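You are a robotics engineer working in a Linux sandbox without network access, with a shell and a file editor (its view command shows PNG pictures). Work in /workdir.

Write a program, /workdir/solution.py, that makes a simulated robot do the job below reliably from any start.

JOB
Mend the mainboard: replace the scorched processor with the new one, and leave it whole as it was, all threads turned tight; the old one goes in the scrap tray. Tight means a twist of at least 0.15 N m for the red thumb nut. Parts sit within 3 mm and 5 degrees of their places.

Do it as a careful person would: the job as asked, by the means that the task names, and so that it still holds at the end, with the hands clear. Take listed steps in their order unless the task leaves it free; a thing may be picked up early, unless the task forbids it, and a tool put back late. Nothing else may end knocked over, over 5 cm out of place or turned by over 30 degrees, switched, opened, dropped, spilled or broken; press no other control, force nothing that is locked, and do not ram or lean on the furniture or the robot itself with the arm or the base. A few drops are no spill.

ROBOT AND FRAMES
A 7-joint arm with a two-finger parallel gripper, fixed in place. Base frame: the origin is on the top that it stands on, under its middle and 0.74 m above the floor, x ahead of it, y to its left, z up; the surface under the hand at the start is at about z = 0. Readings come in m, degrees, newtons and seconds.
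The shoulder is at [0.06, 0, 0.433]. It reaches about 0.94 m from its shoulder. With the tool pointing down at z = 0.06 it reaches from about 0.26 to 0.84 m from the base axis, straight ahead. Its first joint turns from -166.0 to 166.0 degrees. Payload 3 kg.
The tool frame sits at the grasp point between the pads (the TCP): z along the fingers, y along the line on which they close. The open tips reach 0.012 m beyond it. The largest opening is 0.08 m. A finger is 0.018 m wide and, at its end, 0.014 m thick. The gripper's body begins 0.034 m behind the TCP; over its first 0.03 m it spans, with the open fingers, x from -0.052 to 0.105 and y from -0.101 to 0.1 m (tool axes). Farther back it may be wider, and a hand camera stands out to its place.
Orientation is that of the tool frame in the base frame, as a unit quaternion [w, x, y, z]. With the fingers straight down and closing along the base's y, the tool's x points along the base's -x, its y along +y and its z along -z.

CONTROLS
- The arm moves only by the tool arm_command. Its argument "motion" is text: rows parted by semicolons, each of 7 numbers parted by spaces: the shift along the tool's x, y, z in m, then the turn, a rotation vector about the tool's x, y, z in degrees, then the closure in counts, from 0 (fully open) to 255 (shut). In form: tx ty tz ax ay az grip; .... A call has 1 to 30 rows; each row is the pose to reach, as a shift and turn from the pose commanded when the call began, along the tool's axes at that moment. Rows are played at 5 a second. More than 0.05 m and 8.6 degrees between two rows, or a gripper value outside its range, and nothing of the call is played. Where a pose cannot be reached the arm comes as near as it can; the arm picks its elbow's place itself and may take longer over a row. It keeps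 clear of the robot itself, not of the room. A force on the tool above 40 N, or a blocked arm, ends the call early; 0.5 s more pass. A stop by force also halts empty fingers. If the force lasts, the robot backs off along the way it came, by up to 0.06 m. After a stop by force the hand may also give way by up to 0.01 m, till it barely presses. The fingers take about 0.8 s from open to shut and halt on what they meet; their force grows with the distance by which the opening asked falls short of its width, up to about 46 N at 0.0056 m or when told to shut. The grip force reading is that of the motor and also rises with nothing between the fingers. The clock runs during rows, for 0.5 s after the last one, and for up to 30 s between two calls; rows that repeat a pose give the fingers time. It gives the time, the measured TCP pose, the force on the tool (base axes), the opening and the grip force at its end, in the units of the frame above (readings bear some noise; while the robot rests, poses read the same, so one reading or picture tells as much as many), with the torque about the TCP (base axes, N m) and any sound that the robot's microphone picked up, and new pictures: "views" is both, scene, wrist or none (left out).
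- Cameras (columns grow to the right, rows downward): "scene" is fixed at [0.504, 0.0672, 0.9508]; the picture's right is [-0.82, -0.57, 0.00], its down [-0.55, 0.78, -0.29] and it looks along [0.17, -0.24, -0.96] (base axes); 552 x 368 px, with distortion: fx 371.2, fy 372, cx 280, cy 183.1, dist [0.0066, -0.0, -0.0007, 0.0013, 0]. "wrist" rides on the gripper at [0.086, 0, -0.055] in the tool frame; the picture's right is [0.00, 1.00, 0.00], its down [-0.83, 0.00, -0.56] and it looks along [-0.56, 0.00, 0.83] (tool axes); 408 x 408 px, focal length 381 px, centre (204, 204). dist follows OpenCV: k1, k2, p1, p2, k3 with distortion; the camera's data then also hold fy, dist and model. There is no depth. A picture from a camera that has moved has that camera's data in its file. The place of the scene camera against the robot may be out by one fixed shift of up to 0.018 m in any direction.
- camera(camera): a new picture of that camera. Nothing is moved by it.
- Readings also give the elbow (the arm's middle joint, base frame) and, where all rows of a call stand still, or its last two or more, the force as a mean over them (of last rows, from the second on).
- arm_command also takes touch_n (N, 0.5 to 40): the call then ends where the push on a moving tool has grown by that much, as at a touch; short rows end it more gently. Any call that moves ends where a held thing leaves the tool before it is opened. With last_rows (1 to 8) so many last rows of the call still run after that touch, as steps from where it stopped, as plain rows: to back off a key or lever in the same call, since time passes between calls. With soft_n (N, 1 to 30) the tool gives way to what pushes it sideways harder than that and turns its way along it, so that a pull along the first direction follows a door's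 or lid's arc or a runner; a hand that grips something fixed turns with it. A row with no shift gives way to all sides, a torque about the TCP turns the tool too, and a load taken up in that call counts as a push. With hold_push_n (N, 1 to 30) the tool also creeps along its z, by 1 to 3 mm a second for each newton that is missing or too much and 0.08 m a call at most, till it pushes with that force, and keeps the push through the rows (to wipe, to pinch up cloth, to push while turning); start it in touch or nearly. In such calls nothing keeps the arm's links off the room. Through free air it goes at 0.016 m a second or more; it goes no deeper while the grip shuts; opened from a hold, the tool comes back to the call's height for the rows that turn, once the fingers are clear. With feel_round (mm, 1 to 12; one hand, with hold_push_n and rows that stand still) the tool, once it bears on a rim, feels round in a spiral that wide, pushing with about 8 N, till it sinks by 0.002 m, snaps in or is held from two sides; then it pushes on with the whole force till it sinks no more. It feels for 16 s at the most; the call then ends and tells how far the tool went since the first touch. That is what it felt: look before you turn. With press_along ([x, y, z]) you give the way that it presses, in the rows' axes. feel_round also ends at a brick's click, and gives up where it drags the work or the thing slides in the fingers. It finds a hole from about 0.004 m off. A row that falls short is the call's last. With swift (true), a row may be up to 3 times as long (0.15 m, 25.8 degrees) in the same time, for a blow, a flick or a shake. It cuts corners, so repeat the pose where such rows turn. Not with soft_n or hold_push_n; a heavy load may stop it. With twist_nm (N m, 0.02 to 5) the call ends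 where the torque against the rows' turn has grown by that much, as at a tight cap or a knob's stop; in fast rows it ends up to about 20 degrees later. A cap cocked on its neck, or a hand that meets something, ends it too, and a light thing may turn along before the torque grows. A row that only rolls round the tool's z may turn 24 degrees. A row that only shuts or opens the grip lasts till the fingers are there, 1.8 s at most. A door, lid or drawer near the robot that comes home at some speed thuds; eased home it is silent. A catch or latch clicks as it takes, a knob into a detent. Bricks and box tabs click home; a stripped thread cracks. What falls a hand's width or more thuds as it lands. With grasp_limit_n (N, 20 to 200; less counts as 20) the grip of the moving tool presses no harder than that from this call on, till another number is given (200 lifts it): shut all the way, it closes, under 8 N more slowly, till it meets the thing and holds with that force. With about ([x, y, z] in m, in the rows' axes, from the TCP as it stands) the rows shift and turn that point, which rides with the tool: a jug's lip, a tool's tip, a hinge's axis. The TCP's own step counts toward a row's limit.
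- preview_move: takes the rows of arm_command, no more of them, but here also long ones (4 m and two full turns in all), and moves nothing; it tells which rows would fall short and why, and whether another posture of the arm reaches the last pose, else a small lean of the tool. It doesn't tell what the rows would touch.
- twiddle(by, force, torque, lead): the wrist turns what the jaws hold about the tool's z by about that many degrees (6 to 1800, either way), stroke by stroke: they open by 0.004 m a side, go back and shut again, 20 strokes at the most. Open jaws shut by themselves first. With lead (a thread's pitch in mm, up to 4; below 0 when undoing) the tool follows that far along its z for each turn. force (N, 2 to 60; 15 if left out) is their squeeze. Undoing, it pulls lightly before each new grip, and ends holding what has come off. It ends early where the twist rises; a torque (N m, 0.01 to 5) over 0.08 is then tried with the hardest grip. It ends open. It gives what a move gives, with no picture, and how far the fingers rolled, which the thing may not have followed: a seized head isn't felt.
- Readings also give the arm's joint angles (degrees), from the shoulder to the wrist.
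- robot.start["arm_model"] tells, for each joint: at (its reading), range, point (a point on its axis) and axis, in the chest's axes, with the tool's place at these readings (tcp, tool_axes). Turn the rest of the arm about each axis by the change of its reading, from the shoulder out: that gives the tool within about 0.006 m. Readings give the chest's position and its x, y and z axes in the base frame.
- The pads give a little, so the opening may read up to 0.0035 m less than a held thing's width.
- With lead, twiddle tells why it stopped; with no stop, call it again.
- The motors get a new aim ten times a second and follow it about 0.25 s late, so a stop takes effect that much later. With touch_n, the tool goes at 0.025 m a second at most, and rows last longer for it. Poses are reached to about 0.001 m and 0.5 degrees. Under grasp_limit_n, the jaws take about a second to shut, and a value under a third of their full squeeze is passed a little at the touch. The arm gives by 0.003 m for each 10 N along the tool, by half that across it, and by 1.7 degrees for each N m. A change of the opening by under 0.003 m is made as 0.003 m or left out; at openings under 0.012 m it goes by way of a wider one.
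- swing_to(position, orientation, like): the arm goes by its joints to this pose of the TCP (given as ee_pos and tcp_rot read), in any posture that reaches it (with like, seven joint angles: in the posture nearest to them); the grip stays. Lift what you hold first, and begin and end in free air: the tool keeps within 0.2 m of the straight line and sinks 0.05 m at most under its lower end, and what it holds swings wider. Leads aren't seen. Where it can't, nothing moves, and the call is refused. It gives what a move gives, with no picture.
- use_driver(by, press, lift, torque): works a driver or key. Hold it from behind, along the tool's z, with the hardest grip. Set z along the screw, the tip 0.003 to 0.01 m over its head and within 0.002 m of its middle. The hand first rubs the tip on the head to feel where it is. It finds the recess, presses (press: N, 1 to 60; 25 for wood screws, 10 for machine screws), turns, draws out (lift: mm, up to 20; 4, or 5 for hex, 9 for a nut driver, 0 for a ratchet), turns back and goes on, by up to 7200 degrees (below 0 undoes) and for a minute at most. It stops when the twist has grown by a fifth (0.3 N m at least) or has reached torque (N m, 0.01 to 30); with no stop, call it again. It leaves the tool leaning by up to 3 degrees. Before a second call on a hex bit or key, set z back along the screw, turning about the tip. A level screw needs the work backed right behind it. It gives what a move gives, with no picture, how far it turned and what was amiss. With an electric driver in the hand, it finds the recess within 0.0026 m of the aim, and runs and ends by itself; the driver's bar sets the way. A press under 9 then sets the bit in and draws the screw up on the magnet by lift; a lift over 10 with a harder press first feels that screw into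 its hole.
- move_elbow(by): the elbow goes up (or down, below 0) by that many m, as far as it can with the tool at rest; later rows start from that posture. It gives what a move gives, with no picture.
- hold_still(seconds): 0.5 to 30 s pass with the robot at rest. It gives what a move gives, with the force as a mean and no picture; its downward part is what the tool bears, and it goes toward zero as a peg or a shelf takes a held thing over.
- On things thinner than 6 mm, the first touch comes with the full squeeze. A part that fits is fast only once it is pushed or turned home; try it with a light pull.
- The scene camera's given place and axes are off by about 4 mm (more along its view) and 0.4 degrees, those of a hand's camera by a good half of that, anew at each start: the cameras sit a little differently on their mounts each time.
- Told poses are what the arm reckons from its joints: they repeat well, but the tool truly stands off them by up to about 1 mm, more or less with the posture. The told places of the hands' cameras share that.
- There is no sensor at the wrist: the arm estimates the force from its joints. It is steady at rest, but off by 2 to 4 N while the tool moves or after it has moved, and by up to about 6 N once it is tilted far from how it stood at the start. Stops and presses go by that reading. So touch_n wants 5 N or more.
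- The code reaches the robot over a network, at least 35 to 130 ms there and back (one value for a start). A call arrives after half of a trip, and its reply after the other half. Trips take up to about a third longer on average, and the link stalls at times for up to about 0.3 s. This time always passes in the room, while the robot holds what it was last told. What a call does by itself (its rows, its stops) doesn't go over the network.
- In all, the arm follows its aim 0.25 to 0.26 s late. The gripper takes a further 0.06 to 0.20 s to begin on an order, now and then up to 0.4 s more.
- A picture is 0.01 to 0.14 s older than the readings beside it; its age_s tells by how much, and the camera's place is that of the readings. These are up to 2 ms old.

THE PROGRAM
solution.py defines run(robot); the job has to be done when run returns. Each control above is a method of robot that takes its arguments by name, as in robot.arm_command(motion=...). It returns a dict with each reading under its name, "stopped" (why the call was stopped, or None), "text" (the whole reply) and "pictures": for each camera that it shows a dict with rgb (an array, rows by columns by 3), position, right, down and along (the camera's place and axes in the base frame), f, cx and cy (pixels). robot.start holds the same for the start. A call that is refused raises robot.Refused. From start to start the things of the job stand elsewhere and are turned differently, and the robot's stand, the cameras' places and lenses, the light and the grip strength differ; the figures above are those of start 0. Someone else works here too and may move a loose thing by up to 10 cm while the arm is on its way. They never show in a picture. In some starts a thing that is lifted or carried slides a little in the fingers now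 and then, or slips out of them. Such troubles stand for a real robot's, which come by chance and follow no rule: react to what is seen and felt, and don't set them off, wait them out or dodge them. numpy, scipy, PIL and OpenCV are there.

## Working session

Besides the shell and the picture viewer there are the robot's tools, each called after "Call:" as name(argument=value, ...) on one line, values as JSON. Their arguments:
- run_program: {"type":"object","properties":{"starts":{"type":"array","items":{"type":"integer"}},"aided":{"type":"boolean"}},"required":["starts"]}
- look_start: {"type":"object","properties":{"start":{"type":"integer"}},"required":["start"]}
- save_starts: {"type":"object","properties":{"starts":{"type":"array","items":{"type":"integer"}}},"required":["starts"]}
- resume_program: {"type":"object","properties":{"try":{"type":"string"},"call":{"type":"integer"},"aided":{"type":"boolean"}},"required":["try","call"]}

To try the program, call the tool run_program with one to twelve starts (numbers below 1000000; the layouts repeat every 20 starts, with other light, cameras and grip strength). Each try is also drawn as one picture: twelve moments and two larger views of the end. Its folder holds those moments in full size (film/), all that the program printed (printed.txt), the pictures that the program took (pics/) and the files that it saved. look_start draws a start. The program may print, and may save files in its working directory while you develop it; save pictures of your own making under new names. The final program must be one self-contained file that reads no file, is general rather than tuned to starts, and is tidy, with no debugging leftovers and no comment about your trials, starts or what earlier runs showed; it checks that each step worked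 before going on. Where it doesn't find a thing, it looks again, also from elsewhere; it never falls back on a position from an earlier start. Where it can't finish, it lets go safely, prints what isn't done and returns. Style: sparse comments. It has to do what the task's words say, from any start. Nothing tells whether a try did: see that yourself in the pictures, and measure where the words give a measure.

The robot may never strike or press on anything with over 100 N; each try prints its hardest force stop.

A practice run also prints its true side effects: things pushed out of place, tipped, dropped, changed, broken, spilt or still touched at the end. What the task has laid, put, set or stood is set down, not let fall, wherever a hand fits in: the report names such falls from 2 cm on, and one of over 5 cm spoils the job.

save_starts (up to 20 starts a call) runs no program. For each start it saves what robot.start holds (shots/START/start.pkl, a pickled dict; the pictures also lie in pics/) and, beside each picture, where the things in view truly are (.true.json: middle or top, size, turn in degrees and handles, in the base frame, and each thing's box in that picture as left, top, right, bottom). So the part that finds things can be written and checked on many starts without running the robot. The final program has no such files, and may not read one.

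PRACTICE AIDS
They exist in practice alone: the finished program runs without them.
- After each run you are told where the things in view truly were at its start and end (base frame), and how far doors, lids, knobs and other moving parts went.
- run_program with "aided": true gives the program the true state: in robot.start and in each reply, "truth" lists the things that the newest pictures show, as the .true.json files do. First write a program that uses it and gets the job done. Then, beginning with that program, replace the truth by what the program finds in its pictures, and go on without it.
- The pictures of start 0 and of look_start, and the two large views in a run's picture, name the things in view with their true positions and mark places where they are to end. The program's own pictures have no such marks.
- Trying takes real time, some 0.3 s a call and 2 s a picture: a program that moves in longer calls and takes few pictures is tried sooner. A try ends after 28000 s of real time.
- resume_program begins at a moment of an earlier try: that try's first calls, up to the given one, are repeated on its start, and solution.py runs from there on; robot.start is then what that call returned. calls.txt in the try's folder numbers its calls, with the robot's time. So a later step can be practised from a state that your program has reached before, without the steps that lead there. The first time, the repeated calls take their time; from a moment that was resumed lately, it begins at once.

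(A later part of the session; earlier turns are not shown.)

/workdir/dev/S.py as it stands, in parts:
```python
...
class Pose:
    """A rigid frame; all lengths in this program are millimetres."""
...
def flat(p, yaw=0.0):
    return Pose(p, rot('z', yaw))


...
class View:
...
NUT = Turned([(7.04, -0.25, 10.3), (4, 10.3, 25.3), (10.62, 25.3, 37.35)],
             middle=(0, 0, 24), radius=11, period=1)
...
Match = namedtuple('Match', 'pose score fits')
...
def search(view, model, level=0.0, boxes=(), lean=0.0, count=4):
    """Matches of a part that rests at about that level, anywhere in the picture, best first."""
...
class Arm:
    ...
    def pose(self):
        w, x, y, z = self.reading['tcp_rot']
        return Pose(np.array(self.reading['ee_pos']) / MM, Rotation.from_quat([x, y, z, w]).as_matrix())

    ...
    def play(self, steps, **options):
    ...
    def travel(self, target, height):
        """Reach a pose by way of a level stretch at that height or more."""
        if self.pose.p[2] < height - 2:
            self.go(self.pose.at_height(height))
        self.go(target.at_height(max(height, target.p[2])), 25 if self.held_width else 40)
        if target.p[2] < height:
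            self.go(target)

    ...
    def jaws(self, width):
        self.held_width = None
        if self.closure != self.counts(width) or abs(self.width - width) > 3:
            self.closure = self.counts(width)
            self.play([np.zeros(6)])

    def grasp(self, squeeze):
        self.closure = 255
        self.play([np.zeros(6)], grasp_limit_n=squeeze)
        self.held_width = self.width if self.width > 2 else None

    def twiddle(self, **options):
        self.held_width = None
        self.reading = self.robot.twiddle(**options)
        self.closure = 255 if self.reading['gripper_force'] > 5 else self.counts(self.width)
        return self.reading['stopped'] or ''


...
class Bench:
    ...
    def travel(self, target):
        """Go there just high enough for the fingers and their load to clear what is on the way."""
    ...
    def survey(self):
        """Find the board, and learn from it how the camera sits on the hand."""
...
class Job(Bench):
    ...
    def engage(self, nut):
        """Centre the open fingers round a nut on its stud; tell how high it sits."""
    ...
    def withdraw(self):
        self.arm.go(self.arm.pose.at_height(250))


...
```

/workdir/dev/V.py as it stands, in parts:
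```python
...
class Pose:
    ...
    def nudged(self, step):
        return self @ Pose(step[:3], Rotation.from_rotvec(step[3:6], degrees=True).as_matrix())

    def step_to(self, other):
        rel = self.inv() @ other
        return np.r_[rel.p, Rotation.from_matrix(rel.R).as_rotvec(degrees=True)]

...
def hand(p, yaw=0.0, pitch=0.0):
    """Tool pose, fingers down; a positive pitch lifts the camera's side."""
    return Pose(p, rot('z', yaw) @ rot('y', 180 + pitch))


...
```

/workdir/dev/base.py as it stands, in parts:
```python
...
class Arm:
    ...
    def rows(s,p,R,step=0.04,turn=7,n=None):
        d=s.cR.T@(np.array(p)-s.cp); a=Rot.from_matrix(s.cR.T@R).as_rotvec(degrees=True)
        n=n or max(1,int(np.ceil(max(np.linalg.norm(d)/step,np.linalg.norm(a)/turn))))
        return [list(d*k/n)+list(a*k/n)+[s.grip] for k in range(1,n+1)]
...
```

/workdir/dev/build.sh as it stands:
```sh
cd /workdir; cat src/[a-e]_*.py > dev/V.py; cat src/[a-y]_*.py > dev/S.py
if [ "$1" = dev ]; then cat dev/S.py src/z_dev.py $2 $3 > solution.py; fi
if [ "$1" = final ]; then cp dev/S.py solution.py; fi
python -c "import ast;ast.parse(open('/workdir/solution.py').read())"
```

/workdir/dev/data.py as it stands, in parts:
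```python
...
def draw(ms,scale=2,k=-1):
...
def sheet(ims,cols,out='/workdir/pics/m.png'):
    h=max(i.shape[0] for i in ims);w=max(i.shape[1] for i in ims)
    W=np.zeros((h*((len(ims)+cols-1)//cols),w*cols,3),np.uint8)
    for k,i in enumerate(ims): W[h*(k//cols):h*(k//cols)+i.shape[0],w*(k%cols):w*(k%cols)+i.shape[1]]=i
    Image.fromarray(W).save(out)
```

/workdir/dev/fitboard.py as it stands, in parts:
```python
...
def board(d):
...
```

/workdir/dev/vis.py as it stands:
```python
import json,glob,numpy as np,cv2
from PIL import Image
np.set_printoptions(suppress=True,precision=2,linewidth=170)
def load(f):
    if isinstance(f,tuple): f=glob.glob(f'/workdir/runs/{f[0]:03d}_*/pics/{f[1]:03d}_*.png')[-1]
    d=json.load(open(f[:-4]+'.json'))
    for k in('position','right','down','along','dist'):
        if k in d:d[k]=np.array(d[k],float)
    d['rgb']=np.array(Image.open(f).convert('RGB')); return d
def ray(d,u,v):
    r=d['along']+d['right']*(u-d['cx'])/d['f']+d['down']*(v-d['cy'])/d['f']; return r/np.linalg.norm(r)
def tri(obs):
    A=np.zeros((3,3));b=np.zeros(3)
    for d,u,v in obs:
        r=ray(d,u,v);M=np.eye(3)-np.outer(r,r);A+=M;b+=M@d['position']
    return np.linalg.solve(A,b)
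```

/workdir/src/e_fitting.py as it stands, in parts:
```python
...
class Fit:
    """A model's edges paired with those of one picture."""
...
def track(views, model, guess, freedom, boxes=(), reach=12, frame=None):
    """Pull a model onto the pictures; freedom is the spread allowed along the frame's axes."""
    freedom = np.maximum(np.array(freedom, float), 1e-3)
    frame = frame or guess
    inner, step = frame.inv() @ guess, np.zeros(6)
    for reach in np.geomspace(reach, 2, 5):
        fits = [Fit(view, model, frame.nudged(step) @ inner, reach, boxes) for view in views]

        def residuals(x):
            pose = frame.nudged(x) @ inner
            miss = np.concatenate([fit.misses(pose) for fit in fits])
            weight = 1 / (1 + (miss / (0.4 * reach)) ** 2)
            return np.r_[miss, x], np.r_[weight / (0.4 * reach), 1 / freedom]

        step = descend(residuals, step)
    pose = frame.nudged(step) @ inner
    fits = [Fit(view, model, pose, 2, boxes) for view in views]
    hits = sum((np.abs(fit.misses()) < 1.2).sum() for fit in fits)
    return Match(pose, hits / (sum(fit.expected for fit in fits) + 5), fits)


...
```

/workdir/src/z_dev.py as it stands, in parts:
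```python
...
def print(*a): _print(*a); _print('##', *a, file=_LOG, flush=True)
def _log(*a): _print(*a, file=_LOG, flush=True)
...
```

```bash
cd /workdir; sed -n '/STEP 7/,$p' runs/011_start11/log.txt | cut -c1-190 | head -64
```

```text
==== STEP 7 at call 199
200 t633 fit_nut>pick>jaws  [ 630.7 -352.4  101.5] y-90.2 tl0.1 F[-0.6, -0.8, -0.5] Tz-0.09 w36.0/0.0 q3,7 -7,53 
201 t634 fit_nut>pick>locate>travel>travel>go  [ 618.2 -476.7   90.3] y-90.1 tl0.3 F[0.4, 1.0, 0.8] Tz-0.15 w36.0/0.0 q3,7 -8,45 
202 PIC wrist fit_nut>pick>locate>view
      fit locate NUT 0.95/102 [ 619.33 -477.69   -0.23] y-90.20 tl0.0 d [ 1.41  0.32  0.    0.    0.   -0.04]
203 t636 fit_nut>pick>close_on>settle>go  [ 620.2 -478.1   57. ] y-90.2 tl0.5 F[-0.8, 0.0, 1.1] Tz0.0 w36.0/0.0 q3,7 -8,45 
204 t636 fit_nut>pick>close_on>settle>go  [ 619.3 -477.2   56.4] y-90.1 tl0.1 F[0.1, -0.6, 0.6] Tz0.06 w36.0/0.1 q3,7 -7,45 
205 t638 fit_nut>pick>close_on>lower>go {'touch_n': 7} [ 619.5 -477.4   48.5] y-90.2 tl0.1 F[0.0, 1.1, 1.4] Tz-0.1 w36.0/0.1 q3,7 -7,45 
206 t641 fit_nut>pick>close_on>lower>go {'touch_n': 5} [ 619.6 -477.2   34.5] y-90.2 tl0.1 F[-0.6, 1.8, 1.5] Tz0.03 w36.0/0.1 q3,7 -7,45 
207 t642 fit_nut>pick>take>grasp {'grasp_limit_n': 30} [ 619.6 -477.2   34.4] y-90.2 tl0.1 F[-0.8, 1.7, 1.6] Tz0.02 w20.9/27.9 q3,7 -7,45 
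208 t644 fit_nut>pick>take>rise>go  [ 619.7 -477.1   49.1] y-90.2 tl0.1 F[0.7, 1.2, -0.7] Tz0.07 w20.9/27.5 q3,7 -7,45 
209 t645 fit_nut>insert>over_board>travel>travel>go  [ 619.  -477.2   97. ] y-90.2 tl0.3 F[-0.3, 0.5, 0.5] Tz-0.01 w20.9/27.5 q3,7 -7,46 
210 t648 fit_nut>insert>over_board>travel>travel>go  [ 581.  -351.3  104.2] y0.3 tl0.3 F[-0.1, -0.3, 0.1] Tz-0.17 w20.9/27.3 q3,7 9,-26 
211 PIC wrist fit_nut>insert>over_board>view
      T red thumb nut [ 581. -351.   89.] 22.0 0 [0.07, 0.108]
      fit watch_board BOARD 0.96/211 [ 630.33 -351.89   -0.23] y-0.28 tl0.0 d [-0.27  0.17 -0.    0.   -0.   -0.05]
      fit watch_load NUT 0.58/76 [ 581.7  -350.97   69.62] y0.31 tl0.3 d [-0.35  0.34 -0.06  0.02 -0.03 -0.  ]
      fit watch_load NUT 0.80/76 [ 580.46 -350.84   71.11] y0.31 tl0.5 d [ 1.34  0.45 -1.53 -0.01 -0.77 -0.  ]
212 t650 fit_nut>insert>settle>go  [ 580.9 -352.1   75.1] y0.9 tl0.5 F[0.4, 0.0, 1.5] Tz-0.02 w20.9/27.8 q3,7 8,-26 
213 t652 fit_nut>insert>lower>go {'touch_n': 5} [ 579.8 -352.5   70.9] y0.8 tl0.5 F[0.8, 0.3, 1.4] Tz-0.09 w20.9/27.7 q3,7 8,-26 stopped in row 6: TOUCH now lies on the row's line, as far al
214 t652 fit_nut>insert>lower>go {'touch_n': 5} [ 579.8 -352.5   70.9] y0.8 tl0.5 F[0.8, 0.4, 1.3] Tz-0.09 w20.9/27.9 q3,7 8,-26 stopped in row 2: TOUCH now lies on the row's line, as far al
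215 t654 fit_nut>insert>rise>go  [ 581.2 -352.9   82.3] y1.3 tl0.5 F[-0.4, 1.1, -1.0] Tz-0.04 w20.9/27.3 q3,7 9,-26 
216 t655 fit_nut>insert>over_board>travel>travel>go  [ 581.1 -352.8   96.2] y1.3 tl0.5 F[-0.1, -0.1, -2.4] Tz0.0 w20.9/27.4 q3,7 9,-27 
217 t656 fit_nut>insert>over_board>travel>travel>go  [ 580.9 -351.5  101.7] y0.8 tl1.0 F[0.7, -0.5, -2.0] Tz0.1 w20.9/27.7 q3,7 9,-26 
218 PIC wrist fit_nut>insert>over_board>view
      T red thumb nut [ 581. -351.   86.] 22.0 2 [0.067, 0.106]
      fit watch_board BOARD 0.96/204 [ 630.59 -352.06   -0.23] y-0.17 tl0.0 d [ 0.27 -0.17 -0.    0.   -0.    0.11]
      fit watch_load NUT 0.80/76 [ 580.03 -350.72   68.63] y0.76 tl0.3 d [-0.05  0.13 -0.    0.01  0.07  0.  ]
      fit watch_load NUT 0.80/76 [ 580.06 -350.73   68.5 ] y0.76 tl0.7 d [-0.38  0.11  0.13 -0.03  0.59  0.  ]
219 t657 fit_nut>insert>settle>go  [ 581.1 -353.2   75.7] y0.8 tl0.9 F[0.1, -1.5, 1.2] Tz-0.05 w20.9/27.4 q3,7 8,-26 
220 t658 fit_nut>insert>settle>go  [ 581.7 -352.3   75.5] y0.8 tl0.6 F[0.0, -1.6, 0.0] Tz-0.06 w20.9/27.2 q3,7 8,-26 
221 t658 fit_nut>insert>settle>go  [ 581.3 -352.4   76.4] y0.8 tl0.6 F[-0.4, -1.4, -0.2] Tz-0.04 w20.9/27.6 q3,7 8,-26 
222 t660 fit_nut>insert>lower>go {'touch_n': 5} [ 580.9 -352.7   72. ] y0.8 tl0.7 F[-2.7, -0.8, 0.0] Tz0.0 w21.1/24.9 q3,7 8,-26 stopped in row 6: TOUCH now lies on the row's line, as far al
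223 t662 fit_nut>insert>lower>go {'touch_n': 5} [ 581.1 -352.8   71. ] y0.8 tl0.8 F[-0.2, -0.1, 1.3] Tz-0.08 w21.1/25.2 q3,7 8,-26 stopped in row 5: TOUCH now lies on the row's line, as far 
224 t663 fit_nut>insert>lower>go {'touch_n': 5} [ 581.1 -352.8   71. ] y0.8 tl0.8 F[-0.1, -0.1, 1.6] Tz-0.11 w21.1/24.7 q3,7 8,-26 stopped in row 3: TOUCH now lies on the row's line, as far 
225 t664 fit_nut>insert>rise>go  [ 581.1 -352.    82.8] y0.8 tl0.7 F[-0.4, 0.3, 0.2] Tz-0.13 w21.1/24.8 q3,7 8,-26 
226 t665 fit_nut>insert>over_board>travel>travel>go  [ 581.3 -352.4   95.8] y0.8 tl0.8 F[-0.2, 0.4, -0.2] Tz-0.01 w21.1/25.5 q3,7 9,-26 
227 t666 fit_nut>insert>over_board>travel>travel>go  [ 581.4 -352.3  101. ] y0.8 tl0.8 F[1.0, -0.5, 0.3] Tz-0.05 w21.1/24.6 q3,7 9,-27 
228 PIC wrist fit_nut>insert>over_board>view
      T processor [ 631. -353.   24.] 180.0 0 [0.022, 0.027]
      T red thumb nut [ 581. -352.   86.] 23.0 1 [0.066, 0.105]
      fit watch_board BOARD 0.95/205 [ 630.81 -352.26   -0.23] y-0.10 tl0.0 d [ 0.22 -0.19  0.    0.   -0.    0.06]
      fit watch_load NUT 0.80/76 [ 580.07 -351.88   67.88] y0.76 tl0.1 d [ 0.52 -0.27  0.05  0.04  0.02 -0.  ]
      fit watch_load NUT 0.80/76 [ 580.11 -351.89   67.85] y0.76 tl0.1 d [ 0.47 -0.26  0.08  0.07  0.04 -0.  ]
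229 t667 fit_nut>insert>settle>go  [ 582.1 -353.1   76.2] y1.3 tl1.0 F[-0.7, 1.0, 1.1] Tz0.05 w21.1/25.2 q3,7 8,-26 
230 t668 fit_nut>insert>settle>go  [ 582.4 -351.9   76.2] y1.1 tl0.9 F[-1.2, 0.1, 0.6] Tz0.05 w21.1/25.2 q3,7 8,-27 
231 t669 fit_nut>insert>settle>go  [ 581.3 -352.8   76.4] y0.6 tl0.5 F[-0.4, 0.6, 0.5] Tz0.04 w21.1/25.1 q3,7 8,-26 
232 t670 fit_nut>insert>settle>go  [ 583.3 -352.6   76.2] y1.1 tl0.8 F[-0.9, 0.3, 0.8] Tz-0.06 w21.1/25.4 q3,7 8,-26 
233 t670 fit_nut>insert>settle>go  [ 582.5 -352.2   75.9] y1.1 tl0.8 F[-1.2, 0.5, 0.4] Tz-0.08 w21.1/25.9 q3,7 8,-26 
234 t671 fit_nut>insert>settle>go  [ 581.9 -353.1   75.8] y0.6 tl0.9 F[-1.3, 0.2, 0.3] Tz0.06 w21.1/24.4 q3,7 8,-26 
235 t672 fit_nut>insert>settle>go  [ 581.5 -352.5   75.7] y1.0 tl1.3 F[-0.9, -0.3, 0.1] Tz0.06 w21.1/25.4 q3,7 8,-26 
236 t673 fit_nut>insert>settle>go  [ 581.6 -352.3   75.2] y0.9 tl0.7 F[-0.2, 0.1, -0.3] Tz0.04 w21.1/25.1 q3,7 8,-26 
237 t674 fit_nut>insert>lower>go {'touch_n': 5} [ 581.4 -352.3   71.9] y0.9 tl0.8 F[-2.6, 1.1, 0.3] Tz-0.01 w21.1/25.2 q3,7 8,-26 stopped in row 6: TOUCH now lies on the row's line, as far a
238 t676 fit_nut>insert>lower>go {'touch_n': 5} [ 581.6 -352.4   71.1] y0.9 tl0.7 F[-0.8, -0.5, 0.8] Tz-0.07 w21.1/24.6 q3,7 8,-26 stopped in row 5: TOUCH now lies on the row's line, as far 
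239 t677 fit_nut>insert>lower>go {'touch_n': 5} [ 581.6 -352.4   71. ] y0.9 tl0.7 F[-0.7, -0.6, 1.4] Tz-0.07 w21.1/25.4 q3,7 8,-26 stopped in row 2: TOUCH now lies on the row's line, as far 
240 t678 fit_nut>insert>rise>go  [ 582.3 -351.8   82.4] y0.9 tl0.7 F[-0.5, 0.3, -0.9] Tz-0.12 w21.1/25.2 q3,7 8,-26 
241 t679 fit_nut>insert>over_board>travel>travel>go  [ 582.1 -351.4   96. ] y0.9 tl0.8 F[-0.5, -0.3, -0.8] Tz-0.08 w21.1/25.1 q3,7 8,-26 
242 t680 fit_nut>insert>over_board>travel>travel>go  [ 581.7 -353.1  101.2] y0.9 tl0.8 F[-0.1, 0.3, -0.8] Tz0.05 w21.1/24.6 q3,7 8,-27 
243 PIC wrist fit_nut>insert>over_board>view
      T red thumb nut [ 581. -353.   86.] 24.0 1 [0.067, 0.105]
      T mainboard [ 631. -344.   20.] 180.0 0 [0.0, 0.041]
      fit watch_board BOARD 0.96/208 [ 631.09 -352.43   -0.23] y-0.24 tl0.0 d [ 0.28 -0.17 -0.    0.   -0.   -0.14]
      fit watch_load NUT 0.82/78 [ 580.31 -353.14   67.95] y0.88 tl0.1 d [ 0.06 -0.32  0.13  0.01 -0.01 -0.  ]
      fit watch_load NUT 0.81/78 [ 580.6  -353.14   67.67] y0.88 tl0.2 d [-0.31 -0.32  0.41 -0.    0.13 -0.  ]
```

```bash
cd /workdir; grep -h "twiddle\|fit engage" runs/011_start3/log.txt | cut -c1-420 | sed 's/{.*}//; s/ F\[.*\] Tz/ Tz/'
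```

```text
      fit engage NUT 0.77/98 [ 479.65 -303.58   31.72] y0.11 tl0.0 d [-0.07 -0.04  0.12 -0.   -0.   -0.  ]
30 t118 remove_nut>twiddle  [ 479.4 -303.1   70.1] y-162.2 tl1.0 Tz0.31 w33.1/0.1 q3,7 32,-194 fingers rolled: -921.0 | strokes: 7
      fit engage NUT 0.85/102 [ 479.12 -303.3    33.73] y0.00 tl0.0 d [-0.08  0.03  2.02  0.   -0.   -0.  ]
43 t201 remove_nut>twiddle  [ 479.3 -302.9   70. ] y-162.3 tl0.4 Tz0.23 w33.1/0.0 q3,7 32,-194 fingers rolled: -920.0 | strokes: 6
      fit engage NUT 0.76/99 [ 478.97 -303.04   35.75] y-0.08 tl0.0 d [-0.14  0.01  2.02  0.   -0.   -0.  ]
54 t241 remove_nut>twiddle  [ 480.5 -303.    73.8] y-162.1 tl0.3 Tz0.19 w21.2/23.0 q3,7 32,-193 fingers rolled: -380.0 | strokes: 3 | stopped: it has come off its thread and is still held
      fit engage NUT 0.75/98 [ 579.42 -303.52   31.03] y-0.09 tl0.0 d [ 0.15  0.12 -0.57 -0.    0.    0.  ]
77 t353 remove_nut>twiddle  [ 580.  -302.9   69.8] y-167.6 tl0.5 Tz0.29 w33.1/0.0 q3,7 30,-192 fingers rolled: -911.0 | strokes: 7
      fit engage NUT 0.71/98 [ 579.6  -303.02   33.29] y-0.02 tl0.0 d [0.07 0.07 2.26 0.   0.   0.  ]
97 t442 remove_nut>twiddle  [ 580.  -303.    69.8] y-167.6 tl0.5 Tz0.2 w32.8/0.0 q3,7 32,-192 fingers rolled: -910.0 | strokes: 6
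      fit engage NUT 0.68/98 [ 579.58 -303.29   35.23] y-0.01 tl0.0 d [ 0.1   0.1   1.94 -0.    0.    0.  ]
106 t479 remove_nut>twiddle  [ 579.2 -303.6   75.1] y-167.4 tl0.4 Tz0.31 w21.2/23.5 q3,7 33,-191 fingers rolled: -370.0 | strokes: 3 | stopped: it has come off its thread and is still held
      fit engage NUT 0.75/99 [ 479.71 -303.38   36.67] y0.22 tl0.0 d [-0.18 -0.04  0.77  0.   -0.   -0.  ]
264 t762 fit_nut>twiddle  [ 480.1 -302.6   68.2] y-62.7 tl0.1 Tz0.38 w34.2/0.1 q3,7 -6,16 fingers rolled: 660.0 | strokes: 10
      fit engage NUT 0.73/98 [ 479.45 -302.94   35.08] y-0.02 tl0.0 d [-0.17  0.04 -1.58  0.   -0.   -0.  ]
277 t839 fit_nut>twiddle  [ 479.9 -302.9   65.8] y176.6 tl0.9 Tz0.05 w34.2/0.0 q3,7 -28,108 fingers rolled: 1080.0 | strokes: 7
      fit engage NUT 0.78/98 [ 479.1  -303.25   32.68] y0.05 tl0.0 d [-0.16 -0.01 -2.4  -0.   -0.   -0.  ]
292 t917 fit_nut>twiddle  [ 479.5 -302.9   66.5] y-97.5 tl0.6 Tz0.54 w33.3/0.1 q3,7 -16,34 fingers rolled: 852.0 | strokes: 7 | stopped: the twist at the wrist rose to the torque asked for
      fit engage NUT 0.69/98 [ 579.66 -303.41   35.99] y0.36 tl0.1 d [ 0.15  0.09  0.09 -0.    0.    0.  ]
345 t1048 fit_nut>twiddle  [ 580.  -302.8   68. ] y-168.0 tl0.6 Tz0.33 w34.2/0.1 q3,7 -27,109 fingers rolled: 1070.0 | strokes: 7
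      fit engage NUT 0.73/98 [ 579.7  -303.26   33.54] y-0.19 tl0.1 d [ 0.16  0.04 -2.45 -0.    0.    0.  ]
356 t1130 fit_nut>twiddle  [ 580.3 -303.2   66.3] y-4.6 tl0.5 Tz0.2 w34.2/0.0 q3,7 -2,-27 fingers rolled: 547.0 | strokes: 10 | stopped: the twist at the wrist rose to the torque asked for
      fit engage NUT 0.80/98 [ 479.86 -303.28   30.74] y-0.21 tl0.2 d [-0.07  0.05 -1.95  0.   -0.   -0.  ]
365 t1156 tighten>twiddle  [ 479.9 -303.1   67.8] y20.3 tl0.7 Tz0.33 w34.2/0.0 q3,7 3,-52 fingers rolled: 27.0 | strokes: 2 | stopped: the twist at the wrist rose to the torque asked for
      fit engage NUT 0.81/98 [ 579.97 -303.55   32.31] y-0.20 tl0.4 d [ 0.13  0.14 -1.23  0.   -0.    0.  ]
374 t1193 tighten>twiddle  [ 580.1 -303.8   67.1] y-18.5 tl0.3 Tz0.29 w34.2/0.0 q3,7 -3,-16 fingers rolled: 174.0 | strokes: 4 | stopped: the twist at the wrist rose to the torque asked for
```

```bash
cd /workdir && python - <<'E'
p='/workdir/src/e_fitting.py'; s=open(p).read()
s=s.replace('''    pose = frame.nudged(step) @ inner
    fits = [Fit(view, model, pose, 2''','''    pose = frame.nudged(step) @ inner
    pose.R = Rotation.from_matrix(pose.R).as_matrix()
    fits = [Fit(view, model, pose, 2''')
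open(p,'w').write(s)
E
cat > dev/x1.py <<'E'

def _run(robot):
    job = Job(Arm(robot)); a = job.arm; job.survey()
    if robot.start['ee_pos'][1] < -0.3:
        # small-move behaviour
        base = job.board.pose @ hand((-50, 0, 100), 0)
        job.travel(base); out = {}
        def rec(tag, cmd): out.setdefault(tag, []).append(list(cmd) + list(base.step_to(a.pose)))
        cmd = np.zeros(3)
        def mv(tag, rows, **k):
            nonlocal cmd
            a.play([np.r_[r, 0, 0, 0] for r in rows], **k); cmd = cmd + rows[-1]; rec(tag, cmd)
        for i in range(4): mv('still', [np.zeros(3)] * 3)
        for ax in (0, 1):
            for d in [1] * 8 + [-1] * 16 + [1] * 8: mv(f'creep{ax}', [np.eye(3)[ax] * 0.2 * d])
        rng = np.random.default_rng(0)
        for i in range(14):
            for tag in ('fast', 'slow', 'hold', 'dither', 'down'):
                away = np.r_[rng.normal(0, 1, 2), -20]
                mv('away', [away])
                if tag == 'fast': mv(tag, [-away])
                if tag == 'slow': mv(tag, [-away * k for k in (.5, .75, .88, .94, .97, .99, 1)])
                if tag == 'hold': mv(tag, [-away] * 8)
                if tag == 'dither': mv(tag, [-away + r * np.array([np.cos(t), np.sin(t), 0]) for r, t in zip(np.linspace(1.5, 0, 14), np.arange(14) * 1.6)])
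                if tag == 'down':
                    mv('d0', [-away + [0, 0, -12]])
                    for j in range(3): mv(f'd{j+1}', [np.array([0, 0, k]) for k in (1, 2, 3, 4)], touch_n=5)
        _json.dump(out, open('out.json', 'w'))
    else:
        nut = job.nuts[0]
        def show(tag):
            t = robot.r.camera(camera='wrist')['truth']; robot.n += 1
            _log('   >>', tag, f'hand {a.pose.yaw:.1f}', [(x['name'][:5], x['centre'], x['yaw'], x['tilt']) for x in t if x['name'] in ('red thumb nut', 'finned cooler') and 'centre' in x])
        def roll(d, n):
            T = []
            for i in range(n):
                a.play([np.r_[0, 0, 0, 0, 0, d * k / 2] for k in (1, 2)]); T.append(a.reading['torque'][2])
            _log('   >> Tz', d, T); show('rolled')
        job.engage(nut); show('start'); roll(2, 8); roll(-2, 8)
        a.grasp(200); roll(2, 10); roll(2, 10); roll(-2, 10); roll(-2, 10); roll(-4, 10); roll(4, 10); roll(2, 10); roll(2, 10); a.jaws(36); show('open')
        for tq in (0.25, 0.25, 0.4, 0.8):
            if tq == 0.25:
                job.engage(nut); a.grasp(200); roll(-8, 8); a.jaws(36)
            job.engage(nut); a.twiddle(by=360, lead=0.7, force=30, torque=tq); show(f'tw {tq}')
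    job.withdraw()
E
sh dev/build.sh dev dev/x1.py; python -c "
import pickle
for s in (3,11,8,7): print(s,pickle.load(open(f'/workdir/shots/{s}/start.pkl','rb'))['ee_pos'])"
```

```text
3 [0.5082, -0.0378, 0.2849]
11 [0.1631, -0.3751, 0.2926]
8 [0.4783, -0.0815, 0.3103]
7 [0.3029, -0.2871, 0.3275]
```

Call:
run_program(starts=[11,3], aided=true)

```text
start 11: the program ran to its end; ended at 317 s after 264 calls; force stops 0; side effects: none; picture: runs/012_start11/film.png
truly, at the start (base frame, m): processor middle [0.725, -0.185, 0.018], turned 180.0 degrees; finned cooler middle [0.63, -0.353, 0.04], turned -180.0 degrees; red thumb nut middle [0.68, -0.353, 0.051], turned -180.0 degrees; red thumb nut middle [0.58, -0.353, 0.051], turned -180.0 degrees; scorched processor middle [0.63, -0.353, 0.024], turned 180.0 degrees; scrap tray top [0.523, -0.178, 0.004], turned 167.0 degrees; orange relay middle [0.235, -0.327, 0.014], turned 180.0 degrees; dimmer cover middle [0.297, -0.445, 0.041], turned 180.0 degrees; triac module middle [0.235, -0.275, 0.017], turned 180.0 degrees; dimmer chassis middle [0.065, -0.306, 0.029], turned 180.0 degrees; screw rack middle [0.065, -0.447, 0.006], turned 180.0 degrees; cross screwdriver middle [0.065, -0.5, 0.015], turned -180.0 degrees; triac module middle [0.235, -0.215, 0.017], turned 180.0 degrees; ring choke middle [0.3, -0.275, 0.007], turned -180.0 degrees; leaflet middle [0.065, -0.639, 0.133], turned 180.0 degrees; ring choke middle [0.3, -0.215, 0.007], turned -180.0 degrees
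truly, at the end (base frame, m): processor middle [0.725, -0.185, 0.018], turned 180.0 degrees; finned cooler middle [0.63, -0.353, 0.04], turned -180.0 degrees; red thumb nut middle [0.68, -0.353, 0.051], turned -180.0 degrees; red thumb nut middle [0.58, -0.353, 0.051], turned -180.0 degrees; scrap tray top [0.523, -0.178, 0.004], turned 167.0 degrees; mainboard middle [0.63, -0.345, 0.02], turned -180.0 degrees; scrap tray middle [0.523, -0.178, 0.011], turned 167.0 degrees; cartridge fuse middle [0.37, -0.263, 0.011], turned -180.0 degrees; chip stand middle [0.725, -0.185, 0.008], turned 180.0 degrees; leaflet middle [0.66, -0.639, 0.133], turned 180.0 degrees; fuse rest middle [0.37, -0.24, 0.005], turned 180.0 degrees; cartridge fuse middle [0.37, -0.219, 0.011], turned -180.0 degrees; orange fuse carton middle [0.835, -0.35, 0.009], turned -90.0 degrees; dimmer cover middle [0.297, -0.445, 0.041], turned 180.0 degrees; white triac carton middle [0.835, -0.22, 0.009], turned -90.0 degrees; ring choke middle [0.3, -0.275, 0.007], turned -180.0 degrees
truly, parts that move: blue mailer right inner wall turns from 90 (shut) to 0 (open) degrees: 0 at the start, 0 to 0 on the way, 0 at the end

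start 3: the program ran to its end; ended at 350 s after 216 calls; force stops 0; side effects: none; picture: runs/012_start3/film.png
truly, at the start (base frame, m): processor middle [0.625, -0.135, 0.018], turned 180.0 degrees; finned cooler middle [0.53, -0.303, 0.04], turned -180.0 degrees; red thumb nut middle [0.58, -0.303, 0.051], turned -180.0 degrees; red thumb nut middle [0.48, -0.303, 0.051], turned -180.0 degrees; scrap tray top [0.503, -0.105, 0.004], turned -178.0 degrees; scrap tray middle [0.503, -0.105, 0.011], turned -178.0 degrees; chip stand middle [0.625, -0.135, 0.008], turned 180.0 degrees; mainboard middle [0.53, -0.295, 0.02], turned -180.0 degrees; white triac carton middle [0.735, -0.17, 0.009], turned -90.0 degrees; cartridge fuse middle [0.27, -0.169, 0.011], turned -180.0 degrees; fuse rest middle [0.27, -0.19, 0.005], turned 180.0 degrees; cartridge fuse middle [0.27, -0.213, 0.011], turned -180.0 degrees; orange fuse carton middle [0.735, -0.3, 0.009], turned -90.0 degrees
truly, at the end (base frame, m): processor middle [0.625, -0.135, 0.018], turned 180.0 degrees; finned cooler middle [0.528, -0.303, 0.04], turned 176.0 degrees; red thumb nut middle [0.577, -0.307, 0.051], turned 176.0 degrees; red thumb nut middle [0.477, -0.3, 0.051], turned 176.0 degrees; scrap tray top [0.503, -0.105, 0.004], turned -178.0 degrees; mainboard middle [0.528, -0.295, 0.02], turned 176.0 degrees; scrap tray middle [0.503, -0.105, 0.011], turned -178.0 degrees; cartridge fuse middle [0.27, -0.213, 0.011], turned -180.0 degrees; chip stand middle [0.625, -0.135, 0.008], turned 180.0 degrees; leaflet middle [0.56, -0.589, 0.133], turned 180.0 degrees; fuse rest middle [0.27, -0.19, 0.005], turned 180.0 degrees; cartridge fuse middle [0.27, -0.169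, 0.011], turned -180.0 degrees; orange fuse carton middle [0.735, -0.3, 0.009], turned -90.0 degrees; dimmer cover middle [0.197, -0.395, 0.041], turned 180.0 degrees; white triac carton middle [0.735, -0.17, 0.009], turned -90.0 degrees; ring choke middle [0.2, -0.225, 0.007], turned -180.0 degrees
truly, parts that move: blue mailer right inner wall turns from 90 (shut) to 0 (open) degrees: 0 at the start, 0 to 0 on the way, 0 at the end; blue mailer right wall top turns from 90 (shut) to 0 (open) degrees: 0 at the start, 0 to 0 on the way, 0 at the end; blue mailer right back ear turns from 90 (shut) to 0 (open) degrees: 0 at the start, 0 to 0 on the way, 0 at the end
```

```bash
cd /workdir; grep -h ">>\|twiddle\|Error" runs/012_start3/log.txt | cut -c1-260; python - <<'E'
import json,numpy as np
np.set_printoptions(suppress=True,precision=2,linewidth=220)
o={k:np.array(v) for k,v in json.load(open('/workdir/runs/012_start11/out.json')).items()}
print(o['still'][:,3:])
for ax in (0,1): print(o[f'creep{ax}'][:,ax].round(1)); print(o[f'creep{ax}'][:,3+ax].round(1))
for k in ('away','fast','slow','hold','dither','d0','d1','d2','d3'):
    e=o[k][:,3:].copy(); e[:,:3]-=o[k][:,:3]; print(k,'mean',e.mean(0),'sd',e.std(0))
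for a,b in (('d0','d1'),('d1','d2'),('d2','d3')): d=(o[b]-o[a])[:,3:5]; print(a,b,d.mean(0),d.std(0))
E
```

```text
   >> start hand -2.1 [('finne', [0.53, -0.303, 0.04], -180.0, 0), ('red t', [0.58, -0.303, 0.051], -180.0, 0), ('red t', [0.48, -0.303, 0.051], -180.0, 0)]
   >> Tz 2 [0.07, 0.1, 0.15, 0.09, 0.16, 0.23, 0.26, 0.22]
   >> rolled hand -18.1 [('finne', [0.53, -0.303, 0.04], -180.0, 0), ('red t', [0.58, -0.303, 0.051], -180.0, 0), ('red t', [0.48, -0.303, 0.051], -180.0, 0)]
   >> Tz -2 [0.22, 0.21, 0.24, 0.2, 0.14, 0.24, 0.35, 0.23]
   >> rolled hand -2.3 [('finne', [0.53, -0.303, 0.04], -180.0, 0), ('red t', [0.58, -0.303, 0.051], -180.0, 0), ('red t', [0.48, -0.303, 0.051], -180.0, 0)]
   >> Tz 2 [0.41, 0.46, 0.4, 0.5, 0.51, 0.53, 0.41, 0.43, 0.41, 0.26]
   >> rolled hand -21.7 [('finne', [0.53, -0.303, 0.04], -180.0, 0), ('red t', [0.58, -0.303, 0.051], -180.0, 0), ('red t', [0.48, -0.303, 0.051], 180.0, 0)]
   >> Tz 2 [0.41, 0.46, 0.45, 0.61, 0.44, 0.49, 0.51, 0.52, 0.41, 0.44]
   >> rolled hand -41.5 [('finne', [0.53, -0.303, 0.04], -180.0, 0), ('red t', [0.58, -0.303, 0.051], -180.0, 0), ('red t', [0.48, -0.303, 0.051], 180.0, 0)]
   >> Tz -2 [0.08, 0.13, 0.11, 0.17, 0.1, 0.16, 0.22, 0.24, 0.26, 0.24]
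   >> rolled hand -22.5 [('finne', [0.53, -0.304, 0.04], -180.0, 0), ('red t', [0.58, -0.303, 0.051], -180.0, 0), ('red t', [0.48, -0.303, 0.051], -161.0, 0)]
   >> Tz -2 [0.22, 0.21, 0.23, 0.26, 0.29, 0.27, 0.33, 0.44, 0.37, 0.36]
   >> rolled hand -2.2 [('finne', [0.53, -0.304, 0.04], -179.0, 0), ('red t', [0.58, -0.303, 0.051], -180.0, 0), ('red t', [0.48, -0.303, 0.051], -141.0, 0)]
   >> Tz -4 [0.43, 0.41, 0.4, 0.38, 0.31, 0.32, 0.34, 0.33, 0.32, 0.32]
   >> rolled hand 37.9 [('finne', [0.53, -0.304, 0.04], -179.0, 0), ('red t', [0.58, -0.303, 0.051], -180.0, 0), ('red t', [0.48, -0.303, 0.051], -101.0, 0)]
   >> Tz 4 [0.18, 0.32, 0.35, 0.23, 0.18, 0.36, 0.39, 0.48, 0.4, 0.31]
   >> rolled hand -1.9 [('finne', [0.53, -0.304, 0.04], -179.0, 0), ('red t', [0.58, -0.303, 0.051], -180.0, 0), ('red t', [0.48, -0.303, 0.051], -141.0, 0)]
   >> Tz 2 [0.32, 0.26, 0.31, 0.26, 0.35, 0.37, 0.42, 0.37, 0.41, 0.31]
   >> rolled hand -22.0 [('finne', [0.53, -0.303, 0.04], -180.0, 0), ('red t', [0.58, -0.303, 0.051], -180.0, 0), ('red t', [0.48, -0.303, 0.051], -161.0, 0)]
   >> Tz 2 [0.26, 0.17, 0.33, 0.24, 0.23, 0.23, 0.19, 0.28, 0.23, 0.3]
   >> rolled hand -41.8 [('finne', [0.53, -0.303, 0.04], 180.0, 0), ('red t', [0.58, -0.303, 0.051], -180.0, 0), ('red t', [0.48, -0.303, 0.051], -179.0, 0)]
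   >> open hand -42.3 [('finne', [0.53, -0.303, 0.04], 180.0, 0), ('red t', [0.58, -0.303, 0.051], -180.0, 0), ('red t', [0.48, -0.303, 0.051], -179.0, 0)]
   >> Tz -8 [0.02, 0.03, 0.22, 0.36, 0.34, 0.35, 0.15, 0.09]
   >> rolled hand 62.3 [('finne', [0.53, -0.303, 0.04], -180.0, 0), ('red t', [0.58, -0.303, 0.051], -180.0, 0), ('red t', [0.48, -0.304, 0.051], -116.0, 0)]
160 t207 twiddle {'by': 360, 'lead': 0.7, 'force': 30, 'torque': 0.25} [ 480.2 -303.3   67. ] y-19.7 tl0.1 F[0.1, 0.9, -0.6] Tz0.26 w33.9/0.1 q3,7 -10,-35 fingers rolled: 184.0 | strokes: 5 | stopped: the twist at the wrist rose to the torque asked for
   >> tw 0.25 hand -19.7 [('finne', [0.53, -0.303, 0.04], 180.0, 0), ('red t', [0.579, -0.303, 0.051], 180.0, 0), ('red t', [0.479, -0.303, 0.051], -177.0, 0)]
   >> Tz -8 [0.09, 0.2, 0.29, 0.29, 0.27, 0.33, 0.29, 0.09]
   >> rolled hand 61.5 [('finne', [0.53, -0.303, 0.04], 180.0, 0), ('red t', [0.579, -0.303, 0.051], 180.0, 0), ('red t', [0.479, -0.303, 0.051], -113.0, 0)]
190 t272 twiddle {'by': 360, 'lead': 0.7, 'force': 30, 'torque': 0.25} [ 477.7 -302.3   68.4] y170.1 tl0.1 F[0.5, 2.2, 1.0] Tz0.38 w33.3/0.1 q3,7 -31,114 fingers rolled: 360.0 | strokes: 5
   >> tw 0.25 hand 170.1 [('finne', [0.53, -0.303, 0.04], 179.0, 0), ('red t', [0.579, -0.304, 0.051], 179.0, 0), ('red t', [0.479, -0.302, 0.051], 179.0, 0)]
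200 t310 twiddle {'by': 360, 'lead': 0.7, 'force': 30, 'torque': 0.4} [ 478.5 -301.4   67.8] y176.6 tl0.4 F[-1.5, 1.8, -1.5] Tz0.39 w33.1/0.1 q3,7 -30,109 fingers rolled: 360.0 | strokes: 3
   >> tw 0.4 hand 176.6 [('finne', [0.529, -0.303, 0.04], 177.0, 0), ('red t', [0.578, -0.306, 0.051], 177.0, 0), ('red t', [0.478, -0.301, 0.051], 177.0, 0)]
214 t348 twiddle {'by': 360, 'lead': 0.7, 'force': 30, 'torque': 0.8} [ 478.  -299.9   67.6] y176.6 tl0.2 F[-0.8, 0.2, -0.2] Tz0.26 w33.1/0.1 q3,7 -30,108 fingers rolled: 360.0 | strokes: 3
   >> tw 0.8 hand 176.6 [('finne', [0.528, -0.303, 0.04], 176.0, 0), ('red t', [0.577, -0.307, 0.051], 176.0, 0), ('red t', [0.477, -0.3, 0.051], 176.0, 0)]
[[ 0.32 -0.18  0.17 -0.   -0.11 -0.02]
 [ 0.22 -0.18  0.17 -0.   -0.11 -0.02]
 [ 0.22 -0.18  0.17 -0.   -0.11 -0.02]
 [ 0.22 -0.18  0.17 -0.   -0.11 -0.02]]
[ 0.2  0.4  0.6  0.8  1.   1.2  1.4  1.6  1.4  1.2  1.   0.8  0.6  0.4  0.2  0.  -0.2 -0.4 -0.6 -0.8 -1.  -1.2 -1.4 -1.6 -1.4 -1.2 -1.  -0.8 -0.6 -0.4 -0.2 -0. ]
[ 0.2  0.2  0.2  0.2  1.7  1.7  1.7  1.7  1.7  1.7  1.7  1.7  0.8  0.8  0.8  0.8 -0.6 -0.6 -0.6 -0.6 -0.6 -0.6 -0.6 -1.7 -1.7 -1.7 -0.8 -0.8 -0.8 -0.1 -0.1 -0.1]
[ 0.2  0.4  0.6  0.8  1.   1.2  1.4  1.6  1.4  1.2  1.   0.8  0.6  0.4  0.2  0.  -0.2 -0.4 -0.6 -0.8 -1.  -1.2 -1.4 -1.6 -1.4 -1.2 -1.  -0.8 -0.6 -0.4 -0.2 -0. ]
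[-0.4 -0.4 -0.1 -0.1 -0.1  0.9  0.9  1.6  1.7  1.7  0.9  0.1  0.2  0.2  0.2  0.2  0.2 -0.7 -0.5 -0.4 -0.4 -1.1 -1.1 -1.1 -1.1 -1.1 -1.1 -1.1 -1.1 -1.1 -0.6  0.1]
away mean [ 0.3  -0.16  0.37  0.01 -0.22 -0.02] sd [0.31 0.31 0.32 0.03 0.04 0.02]
fast mean [ 0.07 -0.12  0.14 -0.   -0.11 -0.1 ] sd [0.31 0.31 0.27 0.   0.   0.05]
slow mean [ 0.22 -0.16  0.18 -0.   -0.11 -0.02] sd [0.2  0.24 0.39 0.   0.   0.  ]
hold mean [ 0.25 -0.22  0.14 -0.   -0.11 -0.02] sd [0.22 0.19 0.15 0.   0.   0.  ]
dither mean [ 0.02 -0.31  0.44 -0.   -0.11 -0.02] sd [0.2  0.24 0.25 0.   0.   0.  ]
d0 mean [ 0.02 -0.26  0.02 -0.   -0.13 -0.06] sd [0.21 0.34 0.31 0.   0.04 0.05]
d1 mean [ 0.16 -0.28  0.27 -0.   -0.11 -0.02] sd [0.22 0.16 0.3  0.   0.   0.  ]
d2 mean [ 0.32 -0.21  0.28 -0.   -0.11 -0.02] sd [0.12 0.2  0.23 0.   0.   0.  ]
d3 mean [ 0.36 -0.24  0.02 -0.   -0.11 -0.04] sd [0.18 0.24 0.18 0.   0.   0.04]
d0 d1 [ 0.14 -0.01] [0.19 0.27]
d1 d2 [0.16 0.06] [0.25 0.16]
d2 d3 [ 0.04 -0.03] [0.21 0.19]
```

```bash
cd /workdir/dev; cat >> data.py <<'E'
def views(S,run,match=''):
    """views of a dev run, by call number"""
    L=json.load(open(f'/workdir/runs/{run}/views.json')); out={}
    for n,l in L.items():
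        fs=glob.glob(f'/workdir/runs/{run}/pics/{int(n):03d}_wrist.png')
        if not fs or not re.search(match,l['where']): continue
        q=l['q']; tool=S.Pose(np.array(l['p'])*1e3,S.Rotation.from_quat([q[1],q[2],q[3],q[0]]).as_matrix())
        v=S.View(load(fs[0]),np.array(l['mount']),tool,l['w']*1e3); v.truth=l['truth']; v.name=l['where']; out[int(n)]=v
    return out
E
cat > t6.py <<'E'
import S
from S import *
from data import *
A=views(S,'011_start11');B=views(S,'011_start3')
print({n:v.name.replace('>view','') for n,v in B.items()})
def z(v,x0,y0,w,s=5): return cv2.resize((255*(v.rgb[y0:y0+w,x0:x0+w]/255)**.7).astype(np.uint8),None,fx=s,fy=s,interpolation=cv2.INTER_CUBIC)
v=A[211]; g=flat((581.4,-351.0,69.6))
m=Match(g,0,[Fit(v,NUT,g,4,[])]); im=draw([m],5)[5*235:5*405,5*120:5*290]
n=[k for k,v in B.items() if 'fit_nut>insert' in v.name]
sheet([im,z(B[n[0]],120,235,170),z(A[202],120,130,170)],3)
E
python t6.py
```

```text
{10: 'survey', 12: 'survey', 17: 'remove_nut>engage>over_board', 120: 'remove_cooler>plan_parking>wide_views>gaze', 183: 'fit_new>insert>over_board', 195: 'fit_cooler>pick>locate', 206: 'fit_cooler>insert>over_board', 246: 'fit_nut>insert>over_board', 326: 'fit_nut>insert>over_board'}Traceback (most recent call last):
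  File "/workdir/dev/t6.py", line 7, in <module>
    v=A[211]; g=flat((581.4,-351.0,69.6))
      ~^^^^^
KeyError: 211
```

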